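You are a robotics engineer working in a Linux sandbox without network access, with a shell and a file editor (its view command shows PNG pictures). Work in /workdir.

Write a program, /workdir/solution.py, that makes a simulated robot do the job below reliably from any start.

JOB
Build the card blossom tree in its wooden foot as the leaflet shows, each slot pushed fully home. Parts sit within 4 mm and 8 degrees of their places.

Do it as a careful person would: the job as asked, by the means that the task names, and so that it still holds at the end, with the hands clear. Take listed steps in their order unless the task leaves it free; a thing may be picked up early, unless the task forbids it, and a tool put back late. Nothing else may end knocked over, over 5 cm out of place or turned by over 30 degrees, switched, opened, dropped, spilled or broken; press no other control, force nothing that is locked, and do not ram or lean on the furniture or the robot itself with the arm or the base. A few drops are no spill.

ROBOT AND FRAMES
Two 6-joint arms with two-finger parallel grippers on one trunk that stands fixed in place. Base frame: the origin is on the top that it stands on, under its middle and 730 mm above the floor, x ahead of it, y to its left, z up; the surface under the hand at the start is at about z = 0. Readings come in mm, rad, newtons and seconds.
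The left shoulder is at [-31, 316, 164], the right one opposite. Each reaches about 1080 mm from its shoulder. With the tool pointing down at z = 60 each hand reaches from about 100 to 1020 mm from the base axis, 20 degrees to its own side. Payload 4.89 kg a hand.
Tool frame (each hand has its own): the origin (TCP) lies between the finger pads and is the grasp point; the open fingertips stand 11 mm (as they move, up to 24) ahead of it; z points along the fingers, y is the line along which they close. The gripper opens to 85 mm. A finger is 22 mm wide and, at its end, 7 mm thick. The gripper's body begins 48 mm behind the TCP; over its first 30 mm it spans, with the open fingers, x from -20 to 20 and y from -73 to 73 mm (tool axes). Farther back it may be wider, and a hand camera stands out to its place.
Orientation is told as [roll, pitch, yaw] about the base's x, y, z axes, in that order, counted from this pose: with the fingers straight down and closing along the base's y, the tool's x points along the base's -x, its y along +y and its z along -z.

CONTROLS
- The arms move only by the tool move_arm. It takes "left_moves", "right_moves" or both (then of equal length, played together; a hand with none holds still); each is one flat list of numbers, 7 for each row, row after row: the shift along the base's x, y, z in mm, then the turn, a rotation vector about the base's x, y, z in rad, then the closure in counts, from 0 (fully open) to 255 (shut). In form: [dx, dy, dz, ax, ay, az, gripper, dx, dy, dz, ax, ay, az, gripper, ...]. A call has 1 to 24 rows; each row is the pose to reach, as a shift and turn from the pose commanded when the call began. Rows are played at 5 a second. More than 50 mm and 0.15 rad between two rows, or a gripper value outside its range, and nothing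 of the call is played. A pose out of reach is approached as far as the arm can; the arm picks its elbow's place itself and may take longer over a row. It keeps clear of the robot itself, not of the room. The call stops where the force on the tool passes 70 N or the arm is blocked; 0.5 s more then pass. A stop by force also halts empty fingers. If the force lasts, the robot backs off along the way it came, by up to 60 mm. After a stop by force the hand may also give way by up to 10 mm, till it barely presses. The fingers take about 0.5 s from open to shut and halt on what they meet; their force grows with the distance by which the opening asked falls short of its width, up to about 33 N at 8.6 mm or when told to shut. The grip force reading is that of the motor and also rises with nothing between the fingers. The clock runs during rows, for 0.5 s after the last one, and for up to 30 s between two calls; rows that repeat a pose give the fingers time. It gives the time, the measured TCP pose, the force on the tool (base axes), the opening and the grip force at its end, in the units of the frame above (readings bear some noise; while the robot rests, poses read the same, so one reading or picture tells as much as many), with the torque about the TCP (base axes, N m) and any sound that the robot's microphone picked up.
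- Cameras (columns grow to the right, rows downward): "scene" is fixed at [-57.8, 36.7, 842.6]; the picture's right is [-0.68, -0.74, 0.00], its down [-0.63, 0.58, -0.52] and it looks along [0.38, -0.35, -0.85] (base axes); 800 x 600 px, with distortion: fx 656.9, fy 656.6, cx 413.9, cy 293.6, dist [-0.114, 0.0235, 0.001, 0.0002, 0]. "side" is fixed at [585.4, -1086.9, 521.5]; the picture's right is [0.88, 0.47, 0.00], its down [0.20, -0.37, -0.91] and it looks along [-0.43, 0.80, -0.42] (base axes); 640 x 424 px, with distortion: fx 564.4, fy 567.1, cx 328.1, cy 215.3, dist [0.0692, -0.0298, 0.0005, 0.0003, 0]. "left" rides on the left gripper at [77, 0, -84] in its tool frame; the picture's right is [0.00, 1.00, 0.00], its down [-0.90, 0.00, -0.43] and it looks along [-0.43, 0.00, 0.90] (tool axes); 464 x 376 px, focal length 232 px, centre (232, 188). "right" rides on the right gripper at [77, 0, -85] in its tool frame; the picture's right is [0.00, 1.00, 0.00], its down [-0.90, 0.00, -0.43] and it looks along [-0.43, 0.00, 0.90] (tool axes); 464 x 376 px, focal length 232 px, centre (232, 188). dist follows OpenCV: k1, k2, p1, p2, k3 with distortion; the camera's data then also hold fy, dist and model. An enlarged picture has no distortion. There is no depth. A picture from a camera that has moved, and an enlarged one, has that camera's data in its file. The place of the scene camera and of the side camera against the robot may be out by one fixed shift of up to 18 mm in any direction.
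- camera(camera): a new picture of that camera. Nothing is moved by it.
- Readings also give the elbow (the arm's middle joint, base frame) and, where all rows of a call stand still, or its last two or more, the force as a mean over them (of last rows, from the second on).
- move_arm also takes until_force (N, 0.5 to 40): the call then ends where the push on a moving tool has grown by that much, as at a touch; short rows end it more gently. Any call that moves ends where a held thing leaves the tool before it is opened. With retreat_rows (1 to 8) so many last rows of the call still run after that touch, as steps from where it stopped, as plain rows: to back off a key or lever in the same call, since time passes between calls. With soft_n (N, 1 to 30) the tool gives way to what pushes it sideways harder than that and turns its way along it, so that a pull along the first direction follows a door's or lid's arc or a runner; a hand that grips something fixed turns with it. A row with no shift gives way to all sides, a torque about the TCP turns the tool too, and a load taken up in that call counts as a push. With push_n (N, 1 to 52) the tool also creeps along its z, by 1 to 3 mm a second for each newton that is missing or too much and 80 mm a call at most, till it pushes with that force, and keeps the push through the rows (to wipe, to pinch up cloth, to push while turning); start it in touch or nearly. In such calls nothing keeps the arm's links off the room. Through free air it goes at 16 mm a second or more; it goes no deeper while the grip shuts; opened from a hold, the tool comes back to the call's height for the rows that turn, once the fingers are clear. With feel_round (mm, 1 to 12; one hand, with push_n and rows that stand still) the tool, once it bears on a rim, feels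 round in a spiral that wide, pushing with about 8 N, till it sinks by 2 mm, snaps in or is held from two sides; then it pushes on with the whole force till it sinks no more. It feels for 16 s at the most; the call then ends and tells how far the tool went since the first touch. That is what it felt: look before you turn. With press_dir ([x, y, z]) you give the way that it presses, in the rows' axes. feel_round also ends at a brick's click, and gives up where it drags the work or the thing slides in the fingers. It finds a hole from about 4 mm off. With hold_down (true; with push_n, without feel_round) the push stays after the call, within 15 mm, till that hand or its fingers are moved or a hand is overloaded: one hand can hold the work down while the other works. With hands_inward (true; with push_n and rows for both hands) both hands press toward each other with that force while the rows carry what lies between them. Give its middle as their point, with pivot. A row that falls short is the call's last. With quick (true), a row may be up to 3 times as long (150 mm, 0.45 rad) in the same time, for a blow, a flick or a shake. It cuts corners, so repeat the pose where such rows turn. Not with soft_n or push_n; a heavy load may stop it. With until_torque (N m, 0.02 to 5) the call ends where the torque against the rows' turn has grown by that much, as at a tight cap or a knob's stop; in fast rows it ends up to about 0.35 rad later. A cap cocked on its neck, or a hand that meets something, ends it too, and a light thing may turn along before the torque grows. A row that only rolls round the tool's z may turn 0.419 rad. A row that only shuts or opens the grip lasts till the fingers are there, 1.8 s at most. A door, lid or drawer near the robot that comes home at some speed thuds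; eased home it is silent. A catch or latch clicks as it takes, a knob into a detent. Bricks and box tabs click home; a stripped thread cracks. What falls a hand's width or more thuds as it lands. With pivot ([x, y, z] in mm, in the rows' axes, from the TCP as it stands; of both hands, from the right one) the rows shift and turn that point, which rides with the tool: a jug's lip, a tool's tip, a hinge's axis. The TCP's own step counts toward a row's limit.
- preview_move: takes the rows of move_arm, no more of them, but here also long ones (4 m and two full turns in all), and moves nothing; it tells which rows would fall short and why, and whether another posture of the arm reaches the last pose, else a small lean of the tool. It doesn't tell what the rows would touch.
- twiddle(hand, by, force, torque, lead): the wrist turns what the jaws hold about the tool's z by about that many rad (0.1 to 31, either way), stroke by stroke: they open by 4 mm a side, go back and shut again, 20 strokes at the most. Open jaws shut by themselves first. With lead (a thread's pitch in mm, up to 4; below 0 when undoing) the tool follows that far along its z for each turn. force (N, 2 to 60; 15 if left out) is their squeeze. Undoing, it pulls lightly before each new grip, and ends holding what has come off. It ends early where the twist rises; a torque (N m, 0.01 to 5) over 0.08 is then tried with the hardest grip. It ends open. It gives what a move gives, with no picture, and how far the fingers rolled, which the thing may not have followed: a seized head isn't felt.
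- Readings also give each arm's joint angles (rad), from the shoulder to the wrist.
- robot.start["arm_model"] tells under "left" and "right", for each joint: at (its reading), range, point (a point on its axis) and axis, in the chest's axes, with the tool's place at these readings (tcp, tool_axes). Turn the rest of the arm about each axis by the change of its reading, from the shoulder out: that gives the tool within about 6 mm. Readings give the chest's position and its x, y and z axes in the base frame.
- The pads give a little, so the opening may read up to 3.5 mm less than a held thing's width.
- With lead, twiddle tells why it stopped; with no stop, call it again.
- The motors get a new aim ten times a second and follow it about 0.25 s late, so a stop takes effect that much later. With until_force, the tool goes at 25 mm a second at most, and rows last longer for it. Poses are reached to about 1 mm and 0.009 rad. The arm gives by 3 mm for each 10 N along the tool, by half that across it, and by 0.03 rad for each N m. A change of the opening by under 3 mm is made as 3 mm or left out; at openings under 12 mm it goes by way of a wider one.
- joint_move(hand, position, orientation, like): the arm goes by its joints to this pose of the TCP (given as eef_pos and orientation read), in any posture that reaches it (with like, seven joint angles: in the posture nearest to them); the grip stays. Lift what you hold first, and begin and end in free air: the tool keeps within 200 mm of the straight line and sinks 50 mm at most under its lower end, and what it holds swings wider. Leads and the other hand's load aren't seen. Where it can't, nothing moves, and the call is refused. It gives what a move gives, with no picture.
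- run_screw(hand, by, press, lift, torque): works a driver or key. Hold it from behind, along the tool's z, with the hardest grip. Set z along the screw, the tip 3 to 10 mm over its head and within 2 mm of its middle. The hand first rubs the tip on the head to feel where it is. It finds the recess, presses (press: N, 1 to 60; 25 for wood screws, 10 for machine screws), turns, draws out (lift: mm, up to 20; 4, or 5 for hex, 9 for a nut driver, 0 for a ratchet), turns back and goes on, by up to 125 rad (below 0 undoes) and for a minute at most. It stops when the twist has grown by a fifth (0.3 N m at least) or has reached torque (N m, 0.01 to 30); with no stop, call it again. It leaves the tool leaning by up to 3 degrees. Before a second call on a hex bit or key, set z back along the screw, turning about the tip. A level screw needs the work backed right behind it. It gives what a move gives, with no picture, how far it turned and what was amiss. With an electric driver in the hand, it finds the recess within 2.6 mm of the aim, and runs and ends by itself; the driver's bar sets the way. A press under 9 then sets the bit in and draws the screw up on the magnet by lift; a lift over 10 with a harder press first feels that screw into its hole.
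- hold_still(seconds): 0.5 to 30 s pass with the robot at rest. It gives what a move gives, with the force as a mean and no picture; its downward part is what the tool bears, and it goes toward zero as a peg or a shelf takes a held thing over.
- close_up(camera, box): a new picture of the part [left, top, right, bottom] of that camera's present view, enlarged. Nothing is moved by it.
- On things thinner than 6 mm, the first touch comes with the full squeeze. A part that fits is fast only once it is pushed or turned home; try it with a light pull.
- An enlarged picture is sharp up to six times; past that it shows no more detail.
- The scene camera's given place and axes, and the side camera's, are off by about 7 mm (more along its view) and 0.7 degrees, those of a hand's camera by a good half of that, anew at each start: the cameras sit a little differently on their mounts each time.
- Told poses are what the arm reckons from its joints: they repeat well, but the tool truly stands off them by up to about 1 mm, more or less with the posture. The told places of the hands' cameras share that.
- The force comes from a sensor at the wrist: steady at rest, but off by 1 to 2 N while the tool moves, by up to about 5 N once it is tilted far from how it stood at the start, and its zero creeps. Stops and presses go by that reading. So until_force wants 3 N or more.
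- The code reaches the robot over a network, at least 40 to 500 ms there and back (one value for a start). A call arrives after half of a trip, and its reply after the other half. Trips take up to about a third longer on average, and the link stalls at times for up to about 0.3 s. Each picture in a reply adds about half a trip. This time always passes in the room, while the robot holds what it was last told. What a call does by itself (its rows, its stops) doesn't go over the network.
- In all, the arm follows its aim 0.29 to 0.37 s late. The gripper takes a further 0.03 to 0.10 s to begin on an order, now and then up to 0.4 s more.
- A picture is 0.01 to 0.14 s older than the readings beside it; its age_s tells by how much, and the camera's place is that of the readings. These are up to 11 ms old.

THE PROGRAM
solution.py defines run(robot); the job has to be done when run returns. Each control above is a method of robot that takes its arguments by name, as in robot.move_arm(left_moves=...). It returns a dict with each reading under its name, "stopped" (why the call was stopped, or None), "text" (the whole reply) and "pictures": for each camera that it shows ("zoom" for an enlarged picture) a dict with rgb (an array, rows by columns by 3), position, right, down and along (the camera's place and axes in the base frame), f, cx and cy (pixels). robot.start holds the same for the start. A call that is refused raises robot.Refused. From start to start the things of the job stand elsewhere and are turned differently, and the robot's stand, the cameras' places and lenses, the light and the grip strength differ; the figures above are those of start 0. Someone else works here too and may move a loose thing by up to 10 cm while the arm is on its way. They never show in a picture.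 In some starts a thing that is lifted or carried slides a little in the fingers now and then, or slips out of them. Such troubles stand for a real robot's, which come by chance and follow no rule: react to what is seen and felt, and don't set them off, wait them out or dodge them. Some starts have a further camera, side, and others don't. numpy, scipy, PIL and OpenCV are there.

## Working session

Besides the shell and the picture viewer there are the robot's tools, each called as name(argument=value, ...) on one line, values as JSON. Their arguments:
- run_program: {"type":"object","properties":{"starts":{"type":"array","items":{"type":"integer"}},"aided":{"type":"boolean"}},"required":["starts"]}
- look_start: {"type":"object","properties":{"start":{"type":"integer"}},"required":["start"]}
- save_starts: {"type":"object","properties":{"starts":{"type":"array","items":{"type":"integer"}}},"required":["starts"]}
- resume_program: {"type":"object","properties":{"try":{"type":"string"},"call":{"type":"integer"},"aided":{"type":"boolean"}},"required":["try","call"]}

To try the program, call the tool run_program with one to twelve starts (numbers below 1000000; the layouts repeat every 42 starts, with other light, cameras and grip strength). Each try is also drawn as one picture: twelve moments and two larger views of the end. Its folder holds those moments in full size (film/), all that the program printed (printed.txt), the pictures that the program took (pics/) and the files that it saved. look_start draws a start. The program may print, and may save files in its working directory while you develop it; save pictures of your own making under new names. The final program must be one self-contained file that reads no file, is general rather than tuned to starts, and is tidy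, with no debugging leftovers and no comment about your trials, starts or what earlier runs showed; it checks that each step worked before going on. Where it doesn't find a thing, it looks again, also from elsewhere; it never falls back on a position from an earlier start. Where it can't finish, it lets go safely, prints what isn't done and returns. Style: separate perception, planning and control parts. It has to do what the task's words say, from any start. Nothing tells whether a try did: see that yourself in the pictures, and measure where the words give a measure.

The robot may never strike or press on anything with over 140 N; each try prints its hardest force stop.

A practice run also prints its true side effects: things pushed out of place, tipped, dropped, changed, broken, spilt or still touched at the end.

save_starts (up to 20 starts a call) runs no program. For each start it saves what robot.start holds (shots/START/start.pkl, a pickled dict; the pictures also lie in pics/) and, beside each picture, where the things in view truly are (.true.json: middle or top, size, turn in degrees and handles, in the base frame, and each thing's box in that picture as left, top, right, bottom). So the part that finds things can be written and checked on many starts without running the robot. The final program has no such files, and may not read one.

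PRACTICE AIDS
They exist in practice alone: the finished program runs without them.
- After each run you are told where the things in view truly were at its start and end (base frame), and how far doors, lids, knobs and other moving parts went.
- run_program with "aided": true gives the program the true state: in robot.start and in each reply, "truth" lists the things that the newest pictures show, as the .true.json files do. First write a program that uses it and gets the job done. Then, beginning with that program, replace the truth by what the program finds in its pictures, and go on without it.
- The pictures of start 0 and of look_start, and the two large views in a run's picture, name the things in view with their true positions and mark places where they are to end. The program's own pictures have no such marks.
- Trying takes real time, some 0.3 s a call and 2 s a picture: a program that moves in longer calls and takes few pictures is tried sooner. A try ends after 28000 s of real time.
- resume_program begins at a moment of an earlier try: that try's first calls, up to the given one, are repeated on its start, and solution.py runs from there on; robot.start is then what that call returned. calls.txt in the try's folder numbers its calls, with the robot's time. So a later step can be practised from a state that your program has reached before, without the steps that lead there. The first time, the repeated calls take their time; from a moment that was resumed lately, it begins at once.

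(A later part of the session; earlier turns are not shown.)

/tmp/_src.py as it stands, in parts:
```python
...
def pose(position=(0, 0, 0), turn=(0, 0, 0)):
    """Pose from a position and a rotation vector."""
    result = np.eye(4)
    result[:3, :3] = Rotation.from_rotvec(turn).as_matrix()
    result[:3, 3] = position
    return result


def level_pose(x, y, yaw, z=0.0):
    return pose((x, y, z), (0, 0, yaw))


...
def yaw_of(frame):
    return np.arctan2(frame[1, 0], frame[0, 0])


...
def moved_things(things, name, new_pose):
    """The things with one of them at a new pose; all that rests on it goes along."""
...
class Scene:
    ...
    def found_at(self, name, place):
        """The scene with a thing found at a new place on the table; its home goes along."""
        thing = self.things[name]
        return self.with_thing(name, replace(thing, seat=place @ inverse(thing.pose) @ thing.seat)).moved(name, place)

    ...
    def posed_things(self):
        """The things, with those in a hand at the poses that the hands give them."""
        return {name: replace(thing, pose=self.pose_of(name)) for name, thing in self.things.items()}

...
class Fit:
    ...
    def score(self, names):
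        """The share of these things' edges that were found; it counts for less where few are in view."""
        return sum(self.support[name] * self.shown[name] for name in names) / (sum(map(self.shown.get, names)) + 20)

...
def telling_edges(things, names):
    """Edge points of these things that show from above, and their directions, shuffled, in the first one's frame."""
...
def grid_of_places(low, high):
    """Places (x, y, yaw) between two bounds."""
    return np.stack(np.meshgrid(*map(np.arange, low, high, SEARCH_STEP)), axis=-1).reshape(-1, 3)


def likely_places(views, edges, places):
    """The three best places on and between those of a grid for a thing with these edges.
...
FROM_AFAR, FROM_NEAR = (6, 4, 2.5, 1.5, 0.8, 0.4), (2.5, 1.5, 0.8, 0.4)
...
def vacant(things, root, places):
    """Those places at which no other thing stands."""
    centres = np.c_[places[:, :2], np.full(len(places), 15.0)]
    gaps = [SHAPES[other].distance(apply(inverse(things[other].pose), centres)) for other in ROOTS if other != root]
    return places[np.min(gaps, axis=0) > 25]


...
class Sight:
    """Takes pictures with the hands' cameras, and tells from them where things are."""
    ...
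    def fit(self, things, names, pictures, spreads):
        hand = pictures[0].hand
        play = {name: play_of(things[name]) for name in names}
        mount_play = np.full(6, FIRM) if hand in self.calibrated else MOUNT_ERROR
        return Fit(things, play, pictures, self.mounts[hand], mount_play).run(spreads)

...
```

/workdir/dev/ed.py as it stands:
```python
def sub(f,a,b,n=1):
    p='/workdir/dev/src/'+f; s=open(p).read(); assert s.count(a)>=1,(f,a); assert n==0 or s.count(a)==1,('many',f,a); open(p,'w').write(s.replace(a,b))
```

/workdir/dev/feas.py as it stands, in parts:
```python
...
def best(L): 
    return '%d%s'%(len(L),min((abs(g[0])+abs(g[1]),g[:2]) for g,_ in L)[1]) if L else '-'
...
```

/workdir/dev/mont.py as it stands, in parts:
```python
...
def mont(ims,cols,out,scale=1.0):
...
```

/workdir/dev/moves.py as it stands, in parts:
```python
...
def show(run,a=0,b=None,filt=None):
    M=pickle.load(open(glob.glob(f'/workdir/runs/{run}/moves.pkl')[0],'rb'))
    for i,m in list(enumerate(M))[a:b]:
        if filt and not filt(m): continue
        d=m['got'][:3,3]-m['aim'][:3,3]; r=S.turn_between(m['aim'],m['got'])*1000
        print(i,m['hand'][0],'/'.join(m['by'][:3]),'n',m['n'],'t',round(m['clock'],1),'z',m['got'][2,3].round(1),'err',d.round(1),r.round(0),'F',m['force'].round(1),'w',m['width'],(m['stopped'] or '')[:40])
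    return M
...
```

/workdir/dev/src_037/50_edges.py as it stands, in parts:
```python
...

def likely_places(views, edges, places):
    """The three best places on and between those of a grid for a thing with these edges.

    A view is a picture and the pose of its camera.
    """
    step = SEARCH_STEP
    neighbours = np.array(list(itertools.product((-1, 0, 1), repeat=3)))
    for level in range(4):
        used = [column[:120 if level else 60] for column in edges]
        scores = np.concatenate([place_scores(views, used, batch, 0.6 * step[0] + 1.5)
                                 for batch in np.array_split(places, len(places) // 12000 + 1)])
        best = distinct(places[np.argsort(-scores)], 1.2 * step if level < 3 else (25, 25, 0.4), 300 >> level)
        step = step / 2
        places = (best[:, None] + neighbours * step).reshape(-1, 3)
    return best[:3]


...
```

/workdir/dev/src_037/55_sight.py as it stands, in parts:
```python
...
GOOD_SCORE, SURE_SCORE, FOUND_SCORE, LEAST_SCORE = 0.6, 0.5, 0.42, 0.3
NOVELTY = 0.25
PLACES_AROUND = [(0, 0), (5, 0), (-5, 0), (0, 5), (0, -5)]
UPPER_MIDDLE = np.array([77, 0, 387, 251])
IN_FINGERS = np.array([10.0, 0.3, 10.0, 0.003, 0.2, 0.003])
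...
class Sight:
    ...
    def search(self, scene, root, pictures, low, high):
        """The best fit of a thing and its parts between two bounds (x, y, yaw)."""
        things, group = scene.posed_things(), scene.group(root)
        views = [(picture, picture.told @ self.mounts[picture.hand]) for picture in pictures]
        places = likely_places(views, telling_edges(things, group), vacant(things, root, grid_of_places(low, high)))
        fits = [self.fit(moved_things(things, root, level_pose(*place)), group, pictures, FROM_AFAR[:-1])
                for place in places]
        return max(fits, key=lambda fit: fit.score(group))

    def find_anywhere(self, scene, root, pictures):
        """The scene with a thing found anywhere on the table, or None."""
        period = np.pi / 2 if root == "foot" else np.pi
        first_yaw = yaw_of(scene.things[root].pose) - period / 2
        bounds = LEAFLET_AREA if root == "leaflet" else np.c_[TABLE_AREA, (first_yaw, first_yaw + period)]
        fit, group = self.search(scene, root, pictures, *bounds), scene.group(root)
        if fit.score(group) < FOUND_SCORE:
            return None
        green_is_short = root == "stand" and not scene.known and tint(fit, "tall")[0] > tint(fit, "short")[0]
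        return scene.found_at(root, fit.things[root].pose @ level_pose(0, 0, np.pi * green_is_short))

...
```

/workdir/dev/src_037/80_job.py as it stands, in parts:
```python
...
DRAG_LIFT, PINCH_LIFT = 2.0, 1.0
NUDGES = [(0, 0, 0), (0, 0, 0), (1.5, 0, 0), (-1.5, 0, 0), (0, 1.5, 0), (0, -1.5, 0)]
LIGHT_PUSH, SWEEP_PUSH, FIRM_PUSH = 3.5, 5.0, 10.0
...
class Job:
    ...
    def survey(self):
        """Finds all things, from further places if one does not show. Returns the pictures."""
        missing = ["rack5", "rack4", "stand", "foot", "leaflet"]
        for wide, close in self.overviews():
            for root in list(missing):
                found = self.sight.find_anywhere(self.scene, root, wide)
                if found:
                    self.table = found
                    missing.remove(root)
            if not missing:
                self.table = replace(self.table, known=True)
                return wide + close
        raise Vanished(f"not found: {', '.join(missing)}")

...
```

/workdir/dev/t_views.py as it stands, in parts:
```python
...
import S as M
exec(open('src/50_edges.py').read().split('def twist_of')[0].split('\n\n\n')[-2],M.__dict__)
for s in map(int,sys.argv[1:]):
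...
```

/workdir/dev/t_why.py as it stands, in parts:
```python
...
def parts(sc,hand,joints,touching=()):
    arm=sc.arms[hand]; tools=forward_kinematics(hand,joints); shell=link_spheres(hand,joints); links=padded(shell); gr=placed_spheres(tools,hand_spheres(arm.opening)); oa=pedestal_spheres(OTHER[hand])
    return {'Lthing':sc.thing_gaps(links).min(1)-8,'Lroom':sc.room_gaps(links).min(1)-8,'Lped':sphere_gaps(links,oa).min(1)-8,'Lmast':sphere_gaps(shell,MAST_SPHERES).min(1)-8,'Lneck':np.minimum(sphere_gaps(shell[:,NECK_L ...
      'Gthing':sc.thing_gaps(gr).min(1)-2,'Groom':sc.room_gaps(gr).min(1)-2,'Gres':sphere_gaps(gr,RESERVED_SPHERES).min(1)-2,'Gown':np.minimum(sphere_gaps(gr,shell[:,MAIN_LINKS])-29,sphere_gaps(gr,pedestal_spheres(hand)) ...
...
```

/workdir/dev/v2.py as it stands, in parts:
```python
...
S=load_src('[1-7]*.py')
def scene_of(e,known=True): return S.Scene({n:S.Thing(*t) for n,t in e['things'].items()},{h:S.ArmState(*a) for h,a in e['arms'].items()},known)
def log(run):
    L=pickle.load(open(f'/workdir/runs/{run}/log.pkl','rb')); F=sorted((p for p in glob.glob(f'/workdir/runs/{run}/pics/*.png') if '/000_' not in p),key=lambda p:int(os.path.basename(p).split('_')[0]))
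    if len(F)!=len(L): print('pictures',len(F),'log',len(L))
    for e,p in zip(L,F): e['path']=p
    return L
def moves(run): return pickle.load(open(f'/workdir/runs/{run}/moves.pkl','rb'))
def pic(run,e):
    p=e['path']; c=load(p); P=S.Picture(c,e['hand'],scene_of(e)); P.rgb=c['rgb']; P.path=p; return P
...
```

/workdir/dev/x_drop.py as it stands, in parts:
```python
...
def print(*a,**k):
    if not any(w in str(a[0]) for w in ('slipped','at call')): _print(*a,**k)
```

```bash
cd /workdir/dev; cat src/20_kit.py
```

```text
# ======================================================================================
# The kit
# ======================================================================================

CARDS = ("short", "tall")
RACKS = {"rack5": 5, "rack4": 4}
CARD_THICKNESS = 3.0
SLOT_WIDTH = 3.5
DISC_RADIUS = 25.0
DISC_SLOT_DEPTH = 13.0
TIP_SLOT_DEPTH = 12.0
FOOT_SLOT_FLOOR = 12.0
STAND_SLOT_FLOOR = 10.0
CROSSING_HEIGHT = 65.3
STAND_OFFSETS = (-35.3, 35.3)
RACK_PITCH = 38.0
RACK_DISC_HEIGHT = 35.0
FACE_UP = pose(turn=(np.pi / 2, 0, 0))


@dataclass(frozen=True)
class Edges:
    """Points on the edges of a shape: their direction, and the normals of the two faces that meet there.

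    A crease shows whenever one of its faces does; other edges show only against the background.
    """
    points: np.ndarray
    tangents: np.ndarray
    faces: np.ndarray
    creases: np.ndarray

    @classmethod
    def joined(cls, parts):
        return cls(*(np.concatenate(column) for column in zip(*(astuple(part) for part in parts))))

    @classmethod
    def line(cls, a, b, faces, step, crease=True):
        a, b = np.array(a, float), np.array(b, float)
        count = max(1, round(np.linalg.norm(b - a) / step))
        return cls(a + np.outer((np.arange(count) + 0.5) / count, b - a), np.tile(unit(b - a), (count, 1)),
                   np.tile(np.array(faces, float), (count, 1, 1)), np.full(count, crease))


class Prism:
    """A counter-clockwise outline in the x-z plane of its frame, extruded along y."""

    BORDER = 80

    def __init__(self, outline, thickness=CARD_THICKNESS, step=4.0, marks=()):
        self.outline = np.array(outline, float)
        low, high = self.outline.min(0), self.outline.max(0)
        self.centre = np.insert(low + high, 1, 0) / 2
        self.half = np.insert(high - low, 1, thickness) / 2
        self.radius = np.hypot(np.linalg.norm(self.outline - self.centre[::2], axis=1).max(), thickness / 2)
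        self.footprint = np.array([(1, -1, 0), (1, 1, 0), (-1, 1, 0), (-1, -1, 0)]) * self.half
        self.origin = np.floor(low) - self.BORDER
        size = np.ceil(high - low).astype(int) + 2 * self.BORDER
        inside = np.zeros(size[::-1], np.uint8)
        cv2.fillPoly(inside, [np.round((self.outline - self.origin) * 16).astype(np.int32)], 1, shift=4)
        self.field = (cv2.distanceTransform(1 - inside, cv2.DIST_L2, 5)
                      - np.maximum(cv2.distanceTransform(inside, cv2.DIST_L2, 5) - 1, 0))
        self.edges = Edges.joined([*self.edge_lines(step), *marks])

    def edge_lines(self, step):
        corners, side = np.insert(self.outline, 1, 0, axis=1), np.array([0, self.half[1], 0])
        following = np.roll(corners, -1, axis=0)
        rims = np.cross(unit(side), unit(following - corners))
        for a, b, rim, last_rim in zip(corners, following, rims, np.roll(rims, 1, axis=0)):
            yield Edges.line(a - side, a + side, (last_rim, rim), step, crease=self.half[1] > CARD_THICKNESS)
            for face in (side, -side):
                yield Edges.line(a + face, b + face, (unit(face), rim), step)

    def outline_distance(self, flat_points):
        """Signed distance from the outline, below zero inside."""
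        cells = np.round(flat_points - self.origin).astype(int)
        inner = np.clip(cells, 0, np.array(self.field.shape[::-1]) - 1)
        return self.field[inner[..., 1], inner[..., 0]] + np.abs(cells - inner).max(-1)

    def distance(self, points):
        flat = self.outline_distance(points[..., ::2])
        across = np.abs(points[..., 1]) - self.half[1]
        return np.hypot(np.maximum(flat, 0), np.maximum(across, 0)) + np.minimum(np.maximum(flat, across), 0)

    def hides(self, eye, points, margin):
        """Which points the shape, grown by a margin, hides from an eye."""
        rays = eye - points
        rays = np.where(np.abs(rays) < 1e-6, 1e-6, rays)
        walls = (self.centre + np.outer((-1, 1), self.half + margin)[:, None] - points) / rays
        enter, leave = np.maximum(walls.min(0).max(1), 0), np.minimum(walls.max(0).min(1), 1)
        hidden = enter < leave
        shares = np.linspace(enter[hidden], leave[hidden], 16)[..., None]
        hidden[hidden] = self.outline_distance((points[hidden] + shares * rays[hidden])[..., ::2]).min(0) < margin
        return hidden

    def face(self):
        """Points of the middle plane that lie well within the outline."""
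        flat = np.stack(np.meshgrid(*map(np.arange, self.outline.min(0), self.outline.max(0), (6, 6))), axis=-1)
        return np.insert(flat[self.outline_distance(flat) < -4], 1, 0, axis=1)

    def spheres(self):
        """Small spheres (x, y, z, radius) along the outline, for a card or disc that is carried."""
        flat, _ = sample_outline(self.outline, 14.0, trim=2.0)
        return np.c_[flat[:, 0], np.zeros(len(flat)), flat[:, 1], np.full(len(flat), 2.0)]


def block(length, width, height, slots):
    """A wooden block that stands on the origin, with slots in its top, each given by its two ends."""
    marks = []
    for a, b in np.array(slots, float):
        a, b = np.r_[a, height], np.r_[b, height]
        across = SLOT_WIDTH / 2 * np.cross(UP, unit(b - a))
        marks += [Edges.line(a + side, b + side, (UP, UP), 4.0) for side in (across, -across)]
    outline = [(-length / 2, 0), (length / 2, 0), (length / 2, height), (-length / 2, height)]
    return Prism(outline, width, 6.0, marks)


def rack_offsets(rack):
    return (np.arange(RACKS[rack]) - (RACKS[rack] - 1) / 2) * RACK_PITCH


def mirrored(half):
    return half + [(-x, z) for x, z in reversed(half)]


def tip_notch(x, top):
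    """A chamfered slot in a top edge, passed from right to left."""
    floor = top - TIP_SLOT_DEPTH
    return [(x + 3.5, top), (x + 1.7, top - 4), (x + 1.7, floor),
            (x - 1.7, floor), (x - 1.7, top - 4), (x - 3.5, top)]


def disc_outline():
    mouth = np.arcsin(3.5 / DISC_RADIUS)
    rim = [(DISC_RADIUS * np.sin(a), -DISC_RADIUS * np.cos(a)) for a in np.linspace(mouth, np.pi - 0.06, 24)]
    return mirrored([(1.7, DISC_SLOT_DEPTH - DISC_RADIUS), (1.7, 4 - DISC_RADIUS)] + rim)


BRANCHES = ([(33.5, 0), (35, 3), (35, 22), (22, 40), (19, 58), (58, 71.5), (100, 88.5), (118, 105), (118, 125)]
            + tip_notch(105, 125)
            + [(92, 125), (89, 111), (55, 94), (20, 84.5), (20, 97.5), (50, 118.5), (68, 141), (68, 165)]
            + tip_notch(55, 165) + [(42, 165), (40, 143.5), (16, 124.5)])
SHAPES = {
    "short": Prism(mirrored(BRANCHES + [(15, 130), (3.5, 130), (1.7, 126), (1.7, CROSSING_HEIGHT)])),
    "tall": Prism(mirrored([(1.7, CROSSING_HEIGHT), (1.7, 4), (3.5, 0)] + BRANCHES + [(13, 150), (13, 205)]
                           + tip_notch(0, 205)[:3])),
    "disc": Prism(disc_outline()),
    "foot": block(120, 120, 32, [(4 * end, 35 * end) for end in np.array([(1, 0), (0, 1), (-1, 0), (0, -1)])]),
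    "stand": block(90, 106, 30, [((-35, y), (35, y)) for y in STAND_OFFSETS]),
    "rack5": block(65, 188, 24, [((-22, y), (22, y)) for y in rack_offsets("rack5")]),
    "rack4": block(65, 150, 24, [((-22, y), (22, y)) for y in rack_offsets("rack4")]),
    "leaflet": Prism([(-97, 0), (97, 0), (56, 265)], thickness=420, step=15.0),
}


@dataclass(frozen=True)
class Tip:
    """A slotted branch tip: its card, its place on that card and the colour that it takes."""
    card: str
    x: float
    top: float
    colour: str

    def seat(self):
        """Pose of the seated disc in the card's frame."""
        height = self.top - TIP_SLOT_DEPTH + DISC_RADIUS - DISC_SLOT_DEPTH
        return level_pose(self.x, 0, np.pi / 2, height)


TIPS = ([Tip(card, x, 125, "pink") for card in CARDS for x in (105, -105)]
        + [Tip(card, x, 165, "white") for card in CARDS for x in (55, -55)]
        + [Tip("tall", 0, 205, "yellow")])


def rack_seat(rack, index):
    """Pose of a disc in the frame of its rack."""
    return pose((0, rack_offsets(rack)[index], RACK_DISC_HEIGHT))


def resting(tilt):
    """Pose of a disc that lies, leans or stands on the table, tilted from flat by an angle."""
    return pose((DISC_RADIUS * np.sin(tilt) + CARD_THICKNESS / 2 * np.cos(tilt)) * UP, (np.pi / 2 - tilt, 0, 0))


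def stand_seat(index):
    return pose((0, STAND_OFFSETS[index], STAND_SLOT_FLOOR))


def foot_seat(quarter):
    """Pose of a card in the foot's frame, for each of the four ways to put it in."""
    return level_pose(0, 0, quarter * np.pi / 2, FOOT_SLOT_FLOOR)
```

```bash
cd /workdir/dev; ./py <<'E'
run='037_start54'
L=log(run)
sv=[e for e in L if 'overviews' in e['by'] and e['n']<40]
print([(e['n'],os.path.basename(e['path'])) for e in sv])
mont([cv2.imread(e['path']) for e in sv if 'left' in e['path']],2,'/tmp/a.png',1.4)
sight=S.Sight(None)
wide=[pic(run,e) for e in sv if 'left' in e['path']]
scene=scene_of(sv[-1],False)
for root in('rack5','rack4'):
    things,group=scene.posed_things(),scene.group(root)
    views=[(p,p.told) for p in wide]
    b=np.c_[S.TABLE_AREA,(-np.pi/2,np.pi/2)]
    places=S.likely_places(views,S.telling_edges(things,group),S.vacant(things,root,S.grid_of_places(*b)))
    for pl in places:
        f=sight.fit(S.moved_things(things,root,S.level_pose(*pl)),group,wide,S.FROM_AFAR[:-1])
        print(root,pl,f.things[root].pose[:2,3],round(f.score(group),3),{k[:6]:round(float(v),2) for k,v in f.support.items()})
E
```

```text
[(12, '015_left.png'), (13, '016_zoom.png'), (17, '020_left.png'), (18, '021_zoom.png'), (22, '026_left.png'), (23, '027_zoom.png'), (27, '032_left.png'), (28, '033_zoom.png')]
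rack5 [340.    53.     1.58] [338.94  51.17] 0.572 {'rack5': 0.61, 'disc 1': 0.05, 'disc 2': 0.67, 'disc 3': 0.68, 'disc 4': 0.7, 'disc 5': 0.67}
rack5 [301.    53.     1.57] [301.03  51.41] 0.521 {'rack5': 0.53, 'disc 1': 0.68, 'disc 2': 0.67, 'disc 3': 0.69, 'disc 4': 0.69, 'disc 5': 0.01}
rack5 [340.    51.5   -1.57] [338.92  51.2 ] 0.567 {'rack5': 0.61, 'disc 1': 0.64, 'disc 2': 0.7, 'disc 3': 0.68, 'disc 4': 0.67, 'disc 5': 0.05}
rack4 [320.5   53.     1.58] [320.4   51.47] 0.656 {'rack4': 0.69, 'disc 1': 0.69, 'disc 2': 0.68, 'disc 3': 0.69, 'disc 4': 0.7}
rack4 [320.5   51.5   -1.57] [320.41  51.49] 0.655 {'rack4': 0.69, 'disc 1': 0.7, 'disc 2': 0.69, 'disc 3': 0.67, 'disc 4': 0.68}
rack4 [358.    53.     1.58] [358.57  50.52] 0.489 {'rack4': 0.43, 'disc 1': 0.02, 'disc 2': 0.69, 'disc 3': 0.69, 'disc 4': 0.69}
```

View /tmp/a.png

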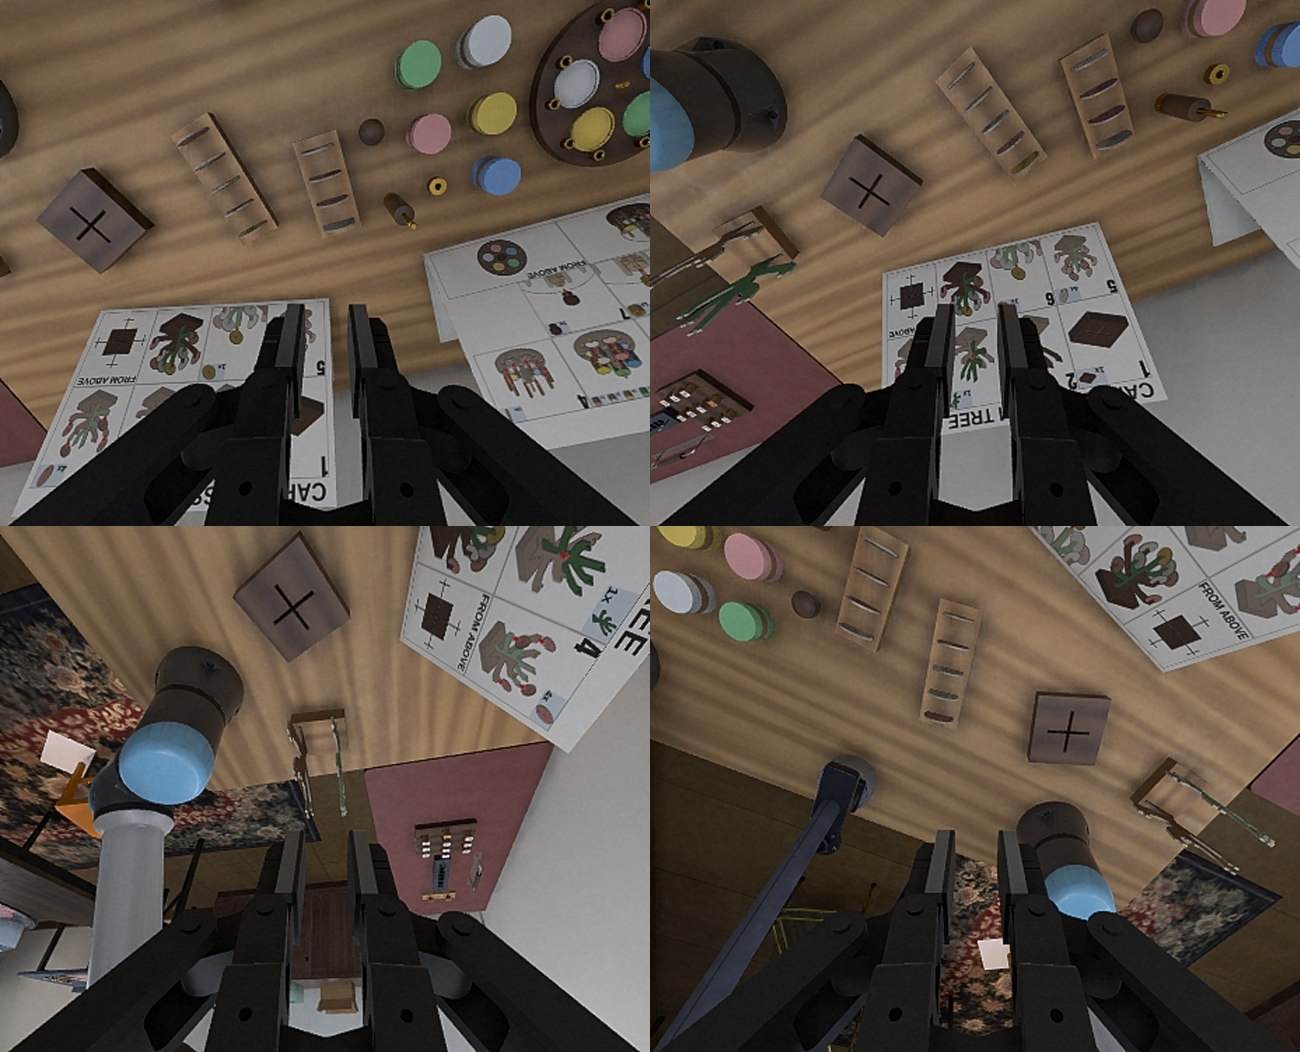

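```bash
cd /workdir/dev; ./py <<'E'
run='037_start59'
for m in moves(run):
    if 236<=m['n']<=350 and ('push_down' in m['by'] or ('pause' in m['by'] and 'align' in m['by'])):
        r=m['r']; print(m['n'],m['by'][1:3],r['left_eef_pos'],np.round(r['left_orientation'],3),r['left_contact_force'],r['left_ft_torque'],(r['stopped'] or '')[:20])
L=log(run)
for e in L:
    if 200<=e['n']<=360 and 'fit' in e: print(e['n'],e['hand'],e['by'][2:4],round(e['score'],2), {k:(v[:3,3].round(1),round(np.degrees(S.yaw_of(v)),1)) for k,v in e['fit'].items() if k in('foot','tall','short','disc 1 of rack5')})
E
```

```text
249 ['align', 'approach'] [402.9, -73.6, 198.8] [-0.01  0.01 -0.79] [-0.4, 0.3, 0.3] [-0.02, -0.07, 0.04] 
250 ['play', 'shift'] [402.5, -73.3, 181.1] [-0.01  0.01 -0.79] [0.1, 0.9, 0.3] [-0.1, -0.01, 0.04] 
251 ['play', 'shift'] [403.2, -73.1, 162.7] [-0.01  0.01 -0.79] [0.7, 0.8, 0.1] [-0.08, 0.05, 0.04] stopped in row 15 (l
252 ['play', 'shift'] [402.7, -73.6, 166.7] [-0.01  0.01 -0.79] [-1.0, 0.7, 0.4] [-0.1, -0.17, 0.02] 
253 ['play', 'shift'] [403.2, -73.6, 162.8] [-0.01  0.01 -0.79] [-0.3, -0.1, -0.6] [0.03, -0.06, 0.01] stopped in row 5 (le
272 ['align', 'approach'] [402.2, -73.9, 199.4] [ 0.01 -0.   -0.79] [-0.1, 0.6, 0.0] [-0.06, -0.02, 0.01] 
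273 ['play', 'shift'] [402.5, -73.8, 181.6] [ 0.01 -0.   -0.79] [-0.2, 0.4, 0.2] [-0.03, -0.05, 0.03] 
274 ['play', 'shift'] [402.9, -73.6, 162.1] [ 0.01 -0.   -0.79] [-0.9, 1.7, 0.2] [-0.2, -0.16, 0.02] stopped in row 16 (l
275 ['play', 'shift'] [402.8, -73.7, 165.4] [ 0.   -0.   -0.79] [0.2, 1.0, -1.2] [-0.11, 0.0, 0.03] 
276 ['play', 'shift'] [402.7, -73.5, 162.0] [ 0.   -0.   -0.79] [0.1, 0.9, -0.5] [-0.09, -0.03, 0.04] stopped in row 5 (le
295 ['align', 'approach'] [403.9, -75.1, 198.4] [ 0.   -0.   -0.79] [-0.1, 1.1, 0.7] [-0.14, -0.02, 0.03] 
296 ['play', 'shift'] [403.6, -74.8, 182.2] [ 0.   -0.   -0.79] [-0.7, 0.9, 0.5] [-0.11, -0.11, 0.04] 
297 ['play', 'shift'] [404.0, -74.8, 161.5] [ 0.   -0.   -0.79] [-0.7, 0.3, 0.1] [-0.01, -0.14, 0.03] stopped in row 17 (l
298 ['play', 'shift'] [403.6, -75.4, 165.2] [ 0.   -0.   -0.79] [-0.5, 0.5, 0.0] [-0.04, -0.1, 0.01] 
299 ['play', 'shift'] [403.9, -75.0, 163.2] [ 0.    0.   -0.79] [-0.7, 0.4, 0.4] [-0.01, -0.13, 0.01] stopped in row 4 (le
318 ['align', 'approach'] [402.7, -73.5, 197.9] [ 0.   -0.   -0.81] [-0.3, 1.0, -0.6] [-0.13, -0.07, 0.03] 
319 ['play', 'shift'] [402.8, -73.6, 181.7] [ 0.   -0.   -0.81] [-0.3, 0.6, 0.1] [-0.08, -0.08, 0.05] 
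320 ['play', 'shift'] [403.1, -73.8, 162.0] [ 0.   -0.   -0.81] [-0.8, 0.7, 0.2] [-0.07, -0.14, 0.02] stopped in row 17 (l
321 ['play', 'shift'] [403.1, -74.1, 165.0] [ 0.   -0.   -0.81] [-0.1, 0.5, -0.1] [-0.05, -0.03, 0.01] 
322 ['play', 'shift'] [403.5, -73.6, 162.0] [ 0.   -0.   -0.81] [0.0, 1.4, 0.0] [-0.18, -0.05, 0.01] stopped in row 5 (le
341 ['align', 'approach'] [403.7, -72.9, 198.5] [ 0.   0.  -0.8] [0.0, 1.2, -0.2] [-0.16, -0.04, 0.04] 
342 ['play', 'shift'] [403.8, -72.7, 182.5] [ 0.   0.  -0.8] [-0.7, 1.1, -0.5] [-0.16, -0.13, 0.02] 
343 ['play', 'shift'] [404.7, -73.1, 152.9] [ 0.  -0.  -0.8] [-0.1, 0.7, 1.3] [-0.04, -0.09, 0.02] stopped in row 23 (l
209 left ['look', 'approach'] 0.65 {'foot': (array([ 340.4, -158.9,    0. ]), np.float64(-45.6)), 'short': (array([ 340.2, -158.7,   12. ]), np.float64(-45.9)), 'tall': (array([ 340.4, -158.8,   12. ]), np.float64(44.5))}
217 left ['look', 'place'] 0.66 {'foot': (array([ 340.6, -158.6,    0. ]), np.float64(-45.7)), 'short': (array([ 340.5, -158.6,   12. ]), np.float64(-46.0)), 'tall': (array([ 340.7, -158.7,   12. ]), np.float64(44.5))}
226 left ['look', 'approach'] 0.65 {'disc 1 of rack5': (array([273.9,   9.1,  35. ]), np.float64(-98.2))}
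247 left ['look', 'approach'] 0.64 {'foot': (array([ 340.1, -159.6,    0. ]), np.float64(-45.6)), 'short': (array([ 340.1, -159.6,   12. ]), np.float64(-45.8)), 'tall': (array([ 340.2, -159.6,   12. ]), np.float64(44.4))}
256 left ['look', 'place'] 0.64 {'foot': (array([ 340.1, -159.4,    0. ]), np.float64(-45.5)), 'short': (array([ 340.1, -159.5,   12. ]), np.float64(-45.7)), 'tall': (array([ 339.9, -159.6,   12. ]), np.float64(44.8))}
270 left ['look', 'approach'] 0.63 {'foot': (array([ 340. , -159.7,    0. ]), np.float64(-45.5)), 'short': (array([ 340. , -159.7,   12. ]), np.float64(-45.7)), 'tall': (array([ 339.9, -159.8,   12. ]), np.float64(44.7))}
279 left ['look', 'place'] 0.64 {'foot': (array([ 340. , -159.5,    0. ]), np.float64(-45.5)), 'short': (array([ 339.9, -159.6,   12. ]), np.float64(-45.5)), 'tall': (array([ 339.8, -159.7,   12. ]), np.float64(44.8))}
293 left ['look', 'approach'] 0.64 {'foot': (array([ 340.2, -159.6,    0. ]), np.float64(-45.5)), 'short': (array([ 340.1, -159.7,   12. ]), np.float64(-45.5)), 'tall': (array([ 340. , -159.8,   12. ]), np.float64(44.7))}
302 left ['look', 'place'] 0.64 {'foot': (array([ 340.2, -159.5,    0. ]), np.float64(-45.6)), 'short': (array([ 340.2, -159.7,   12. ]), np.float64(-45.5)), 'tall': (array([ 340. , -159.8,   12. ]), np.float64(44.0))}
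316 left ['look', 'approach'] 0.64 {'foot': (array([ 340.2, -159.6,    0. ]), np.float64(-45.6)), 'short': (array([ 340.2, -159.7,   12. ]), np.float64(-45.5)), 'tall': (array([ 340.1, -159.8,   12. ]), np.float64(44.1))}
325 left ['look', 'place'] 0.64 {'foot': (array([ 340.2, -159.5,    0. ]), np.float64(-45.5)), 'short': (array([ 340.1, -159.5,   12. ]), np.float64(-45.5)), 'tall': (array([ 339.9, -159.7,   12. ]), np.float64(44.5))}
339 left ['look', 'approach'] 0.63 {'foot': (array([ 339.9, -159.7,    0. ]), np.float64(-45.6)), 'short': (array([ 339.9, -159.6,   12. ]), np.float64(-45.5)), 'tall': (array([ 339.8, -159.8,   12. ]), np.float64(44.4))}
347 left ['look', 'place'] 0.64 {'foot': (array([ 339.9, -159.6,    0. ]), np.float64(-45.6)), 'short': (array([ 339.8, -159.6,   12. ]), np.float64(-45.4)), 'tall': (array([ 339.7, -159.8,   12. ]), np.float64(44.3)), 'disc 1 of rack5': (array([414.7, -86.6, 137.1]), np.float64(-45.6))}
354 left ['look', 'approach'] 0.61 {}
```

```bash
cd /workdir/dev; python - <<'E'
from ed import sub
sub('50_edges.py','''def likely_places(views, edges, places):
    """The three best places on and between those of a grid for a thing with these edges.
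''','''def likely_places(views, edges, places, count=3):
    """The best places on and between those of a grid for a thing with these edges.
''')
sub('50_edges.py','''    return best[:3]
''','''    return best[:count]
''')
sub('80_job.py','NUDGES = [(0, 0, 0), (0, 0, 0), (1.5, 0, 0), (-1.5, 0, 0), (0, 1.5, 0), (0, -1.5, 0)]','NUDGES = [(0, 0, 0), (0, 0, 0), (0, 1.5, 0), (0, -1.5, 0), (1.5, 0, 0), (-1.5, 0, 0)]')
E
cat > t_surv.py <<'E'
from v2 import *
import time
runs=sorted(os.path.basename(os.path.dirname(p)) for p in glob.glob('/workdir/runs/03[0-7]_*/log.pkl'))
seen=set(); runs=[r for r in runs if not (r.split('_')[1] in seen or seen.add(r.split('_')[1]))]
for run in runs[int(sys.argv[1])::2]:
    L=log(run); sv=[e for e in L if 'overviews' in e['by'] and e['n']<40]
    sight=S.Sight(None); wide=[pic(run,e) for e in sv if 'left' in e['path']]
    scene=scene_of(sv[-1],False); out=[]
    for root in('rack5','rack4','stand','foot'):
        things,group=scene.posed_things(),scene.group(root); views=[(p,p.told) for p in wide]
        per=np.pi/2 if root=='foot' else np.pi
        b=np.c_[S.TABLE_AREA,(-per/2,per/2)]
        places=S.likely_places(views,S.telling_edges(things,group),S.vacant(things,root,S.grid_of_places(*b)),10)
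        fits=[sight.fit(S.moved_things(things,root,S.level_pose(*pl)),group,wide,S.FROM_AFAR[:-1]) for pl in places]
        sc=[f.score(group) for f in fits]; k=int(np.argmax(sc)); f=fits[k]
        same=[i for i,g in enumerate(fits) if np.linalg.norm(g.things[root].pose[:2,3]-f.things[root].pose[:2,3])<8]
        oth=[i for i in range(len(fits)) if i not in same]; o=max(oth,key=lambda i:sc[i])
        out.append(f"{root} #{same[0]} {sc[k]:.2f}/{min(f.support.values()):.2f} next {sc[o]:.2f}/{min(fits[o].support.values()):.2f}")
        scene=scene.found_at(root,f.things[root].pose)
    print(run[9:],len(wide),' | '.join(out),flush=True)
E
export OMP_NUM_THREADS=1 OPENBLAS_NUM_THREADS=1; (timeout 560 python t_surv.py 0 > /tmp/s0.txt 2>&1 & timeout 560 python t_surv.py 1 > /tmp/s1.txt 2>&1; wait); cat /tmp/s0.txt /tmp/s1.txt
```

```text
Traceback (most recent call last):
  File "/workdir/dev/t_surv.py", line 8, in <module>
    scene=scene_of(sv[-1],False); out=[]
                   ~~^^^^
IndexError: list index out of range
Traceback (most recent call last):
  File "/workdir/dev/t_surv.py", line 8, in <module>
    scene=scene_of(sv[-1],False); out=[]
                   ~~^^^^
IndexError: list index out of range
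```

```bash
cd /workdir/dev; sed -i "s/if 'overviews' in e\['by'\] and e\['n'\]<40/if ('overviews' in e['by'] or 'survey' in e['by']) and e['n']<40/" t_surv.py
export OMP_NUM_THREADS=1 OPENBLAS_NUM_THREADS=1; (timeout 560 python t_surv.py 0 > /tmp/s0.txt 2>&1 & timeout 560 python t_surv.py 1 > /tmp/s1.txt 2>&1; wait); cat /tmp/s0.txt /tmp/s1.txt
```

```text
128 4 rack5 #0 0.61/0.57 next 0.50/0.03 | rack4 #0 0.58/0.57 next 0.43/0.03 | stand #0 0.51/0.49 next 0.41/0.34 | foot #0 0.64/0.68 next 0.30/0.32
161 4 rack5 #0 0.64/0.64 next 0.59/0.14 | rack4 #0 0.65/0.66 next 0.50/0.14 | stand #0 0.61/0.61 next 0.31/0.28 | foot #0 0.71/0.76 next 0.36/0.39
46 4 rack5 #0 0.65/0.62 next 0.54/0.02 | rack4 #0 0.65/0.61 next 0.47/0.16 | stand #0 0.56/0.56 next 0.42/0.22 | foot #0 0.69/0.73 next 0.37/0.39
61 4 rack5 #0 0.66/0.66 next 0.58/0.06 | rack4 #0 0.64/0.62 next 0.50/0.05 | stand #0 0.60/0.60 next 0.35/0.32 | foot #0 0.70/0.75 next 0.38/0.44
66 4 rack5 #0 0.64/0.65 next 0.54/0.12 | rack4 #0 0.64/0.59 next 0.47/0.13 | stand #0 0.55/0.54 next 0.51/0.48 | foot #0 0.70/0.74 next 0.32/0.34
48 4 rack5 #0 0.58/0.54 next 0.51/0.01 | rack4 #0 0.64/0.62 next 0.45/0.01 | stand #0 0.55/0.53 next 0.42/0.37 | foot #0 0.68/0.72 next 0.32/0.34
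52 4 rack5 #0 0.62/0.60 next 0.54/0.12 | rack4 #0 0.62/0.59 next 0.47/0.11 | stand #0 0.51/0.51 next 0.35/0.20 | foot #0 0.68/0.72 next 0.37/0.40
3 4 rack5 #2 0.59/0.60 next 0.55/0.07 | rack4 #0 0.62/0.63 next 0.47/0.08 | stand #0 0.57/0.57 next 0.41/0.34 | foot #0 0.69/0.73 next 0.32/0.34
2 4 rack5 #0 0.62/0.59 next 0.52/0.04 | rack4 #0 0.61/0.60 next 0.45/0.04 | stand #0 0.53/0.51 next 0.42/0.35 | foot #0 0.67/0.71 next 0.31/0.33
18 4 rack5 #0 0.66/0.65 next 0.59/0.24 | rack4 #0 0.65/0.66 next 0.50/0.24 | stand #0 0.58/0.59 next 0.44/0.34 | foot #0 0.67/0.73 next 0.33/0.36
7 4 rack5 #0 0.67/0.67 next 0.58/0.10 | rack4 #0 0.66/0.66 next 0.52/0.10 | stand #0 0.63/0.63 next 0.43/0.34 | foot #0 0.71/0.76 next 0.38/0.40
9 4 rack5 #2 0.64/0.66 next 0.56/0.03 | rack4 #0 0.66/0.66 next 0.50/0.02 | stand #0 0.59/0.57 next 0.46/0.42 | foot #0 0.68/0.74 next 0.31/0.35
20 4 rack5 #0 0.65/0.63 next 0.55/0.17 | rack4 #0 0.67/0.67 next 0.50/0.17 | stand #0 0.59/0.57 next 0.42/0.30 | foot #0 0.70/0.75 next 0.34/0.36
53 4 rack5 #0 0.65/0.65 next 0.59/0.12 | rack4 #0 0.66/0.66 next 0.51/0.12 | stand #0 0.61/0.58 next 0.39/0.32 | foot #0 0.68/0.74 next 0.38/0.44
55 4 rack5 #0 0.64/0.62 next 0.56/0.06 | rack4 #0 0.64/0.63 next 0.50/0.03 | stand #0 0.58/0.58 next 0.47/0.44 | foot #0 0.70/0.75 next 0.38/0.45
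58 4 rack5 #0 0.65/0.65 next 0.58/0.03 | rack4 #0 0.67/0.70 next 0.47/0.03 | stand #0 0.64/0.64 next 0.51/0.43 | foot #0 0.68/0.74 next 0.41/0.46
60 4 rack5 #0 0.66/0.67 next 0.60/0.23 | rack4 #0 0.67/0.68 next 0.49/0.23 | stand #0 0.61/0.61 next 0.45/0.38 | foot #0 0.67/0.73 next 0.33/0.36
67 4 rack5 #0 0.63/0.61 next 0.52/0.05 | rack4 #0 0.66/0.64 next 0.46/0.04 | stand #0 0.62/0.59 next 0.41/0.21 | foot #0 0.71/0.76 next 0.34/0.37
70 4 rack5 #0 0.66/0.68 next 0.56/0.07 | rack4 #0 0.64/0.65 next 0.50/0.07 | stand #0 0.62/0.62 next 0.52/0.42 | foot #0 0.71/0.76 next 0.35/0.38
157 4 rack5 #0 0.67/0.67 next 0.54/0.09 | rack4 #0 0.66/0.67 next 0.48/0.07 | stand #0 0.63/0.63 next 0.30/0.29 | foot #0 0.71/0.75 next 0.36/0.38
Traceback (most recent call last):
  File "/workdir/dev/t_surv.py", line 17, in <module>
    oth=[i for i in range(len(fits)) if i not in same]; o=max(oth,key=lambda i:sc[i])
                                                          ~~~^^^^^^^^^^^^^^^^^^^^^^^^
ValueError: max() iterable argument is empty
```

```bash
cd /workdir/dev; sed -i 's/o=max(oth,key=lambda i:sc\[i\])/o=max(oth or same,key=lambda i:sc[i])/; s/,10)$/,12)/' t_surv.py; sed -i 's/^for run in runs\[int(sys.argv\[1\])::2\]:/for run in runs[1::2][int(sys.argv[1])::2]:/' t_surv.py
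export OMP_NUM_THREADS=1 OPENBLAS_NUM_THREADS=1; (timeout 560 python t_surv.py 0 > /tmp/s0.txt 2>&1 & timeout 560 python t_surv.py 1 > /tmp/s1.txt 2>&1; wait); cat /tmp/s0.txt /tmp/s1.txt
```

```text
157 4 rack5 #0 0.67/0.67 next 0.54/0.09 | rack4 #0 0.66/0.67 next 0.48/0.07 | stand #0 0.63/0.63 next 0.30/0.29 | foot #0 0.71/0.75 next 0.36/0.38
47 4 rack5 #0 0.63/0.62 next 0.57/0.05 | rack4 #0 0.65/0.65 next 0.48/0.05 | stand #0 0.56/0.54 next 0.38/0.20 | foot #0 0.71/0.76 next 0.33/0.35
84 4 rack5 #0 0.57/0.55 next 0.50/0.05 | rack4 #0 0.62/0.59 next 0.44/0.04 | stand #0 0.55/0.52 next 0.34/0.22 | foot #0 0.68/0.72 next 0.32/0.35
1 4 rack5 #0 0.64/0.63 next 0.53/0.03 | rack4 #0 0.63/0.62 next 0.48/0.03 | stand #0 0.62/0.62 next 0.45/0.31 | foot #0 0.70/0.75 next 0.34/0.40
13 4 rack5 #0 0.65/0.66 next 0.57/0.05 | rack4 #0 0.66/0.66 next 0.51/0.02 | stand #0 0.61/0.62 next 0.47/0.32 | foot #0 0.71/0.75 next 0.33/0.36
8 4 rack5 #0 0.65/0.66 next 0.56/0.19 | rack4 #0 0.65/0.65 next 0.49/0.19 | stand #0 0.56/0.54 next 0.50/0.44 | foot #0 0.71/0.75 next 0.71/0.75
51 4 rack5 #0 0.64/0.65 next 0.57/0.04 | rack4 #0 0.67/0.69 next 0.51/0.02 | stand #0 0.60/0.59 next 0.47/0.40 | foot #0 0.68/0.73 next 0.38/0.45
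57 4 rack5 #0 0.65/0.62 next 0.55/0.04 | rack4 #0 0.62/0.62 next 0.47/0.10 | stand #0 0.59/0.55 next 0.31/0.27 | foot #0 0.62/0.67 next 0.36/0.43
63 4 rack5 #0 0.66/0.65 next 0.53/0.14 | rack4 #0 0.61/0.64 next 0.47/0.05 | stand #0 0.58/0.58 next 0.42/0.29 | foot #0 0.70/0.76 next 0.38/0.46
166 4 rack5 #0 0.63/0.59 next 0.55/0.09 | rack4 #0 0.64/0.61 next 0.49/0.10 | stand #2 0.55/0.54 next 0.48/0.39 | foot #0 0.71/0.75 next 0.71/0.75
65 4 rack5 #0 0.64/0.65 next 0.52/0.02 | rack4 #0 0.65/0.62 next 0.45/0.01 | stand #0 0.60/0.60 next 0.47/0.32 | foot #0 0.71/0.75 next 0.71/0.75
49 4 rack5 #0 0.65/0.65 next 0.56/0.09 | rack4 #0 0.64/0.66 next 0.51/0.09 | stand #0 0.62/0.62 next 0.39/0.25 | foot #0 0.70/0.75 next 0.37/0.39
5 4 rack5 #0 0.61/0.62 next 0.58/0.05 | rack4 #0 0.65/0.67 next 0.49/0.05 | stand #0 0.52/0.51 next 0.38/0.29 | foot #0 0.71/0.75 next 0.32/0.34
4 4 rack5 #0 0.66/0.65 next 0.59/0.54 | rack4 #0 0.65/0.65 next 0.53/0.39 | stand #0 0.56/0.56 next 0.40/0.33 | foot #0 0.70/0.74 next 0.38/0.41
15 4 rack5 #0 0.65/0.64 next 0.54/0.04 | rack4 #0 0.64/0.60 next 0.50/0.07 | stand #0 0.62/0.60 next 0.35/0.34 | foot #0 0.65/0.71 next 0.38/0.46
54 4 rack5 #3 0.63/0.63 next 0.57/0.05 | rack4 #0 0.66/0.68 next 0.49/0.02 | stand #0 0.61/0.62 next 0.55/0.53 | foot #0 0.72/0.76 next 0.33/0.35
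59 4 rack5 #0 0.61/0.55 next 0.51/0.05 | rack4 #0 0.59/0.59 next 0.45/0.01 | stand #0 0.54/0.53 next 0.48/0.39 | foot #0 0.61/0.66 next 0.36/0.41
68 4 rack5 #0 0.62/0.63 next 0.51/0.01 | rack4 #0 0.63/0.60 next 0.44/0.01 | stand #0 0.52/0.49 next 0.42/0.27 | foot #0 0.67/0.71 next 0.36/0.39
```

```bash
cd /workdir/dev; python - <<'E'
from ed import sub
sub('55_sight.py','''        places = likely_places(views, telling_edges(things, group), vacant(things, root, grid_of_places(low, high)))
''','''        places = vacant(things, root, grid_of_places(low, high))
        places = likely_places(views, telling_edges(things, group), places, CANDIDATES)
''')
sub('55_sight.py','''NOVELTY = 0.25
''','''NOVELTY = 0.25
CANDIDATES = 12
''')
sub('55_sight.py','''        """The scene with a thing found anywhere on the table, or None."""
''','''        """The scene with a thing found anywhere on the table, or None. At first it has to show all its parts."""
''')
sub('55_sight.py','''        if fit.score(group) < FOUND_SCORE:
            return None
        green''','''        if fit.score(group) < FOUND_SCORE or (not scene.known and min(fit.support.values()) < LEAST_SCORE):
            return None
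        green''')
sub('80_job.py','''        """Finds all things, from further places if one does not show. Returns the pictures."""
''','''        """Finds all things, from further places if one does not show. Returns the pictures.

        At first they are taken strictly in turn, since the short rack looks like a part of the long one.
        """
''')
sub('80_job.py','''                    missing.remove(root)
''','''                    missing.remove(root)
                elif not self.table.known:
                    break
''')
E
grep -n "SURVEY_ROUNDS" -A6 src/65_job_plan.py src/60_paths.py | head -20; ./build.sh x_log.py; export OMP_NUM_THREADS=1 OPENBLAS_NUM_THREADS=1; ./py <<'E'
run='037_start54'
L=log(run)
sv=[e for e in L if 'overviews' in e['by'] and e['n']<40]
sight=S.Sight(None); wide=[pic(run,e) for e in sv if 'left' in e['path']]
scene=scene_of(sv[-1],False)
import time
for root in ["rack5", "rack4", "stand", "foot", "leaflet"]:
    t=time.time(); scene=sight.find_anywhere(scene,root,wide); print(root,scene.things[root].pose[:2,3],round(time.time()-t,1))
E
```

```text
src/60_paths.py:146:SURVEY_ROUNDS = [
src/60_paths.py-147-    [((290, 60, 0), 520, -0.3, 0.1), ((320, -150, 0), 560, -0.5, 0.25), ((280, -480, 0), 630, -1.8, 0.58),
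src/60_paths.py-148-     ((260, -150, 0), 580, -2.7, 0.2)],
src/60_paths.py-149-    [((250, 120, 0), 500, 1.6, 0.3), ((480, -220, 0), 560, -0.6, 0.45), ((250, -520, 0), 640, -1.5, 0.62),
src/60_paths.py-150-     ((150, -150, 0), 520, 3.0, 0.4)]]
src/60_paths.py-151-
src/60_paths.py-152-
rack5 [271.49 -93.87] 10.9
rack4 [320.4   51.47] 6.9
stand [ 246.91 -570.5 ] 7.1
foot [ 267.2  -320.15] 3.8
leaflet [ 558.16 -235.83] 1.9
```

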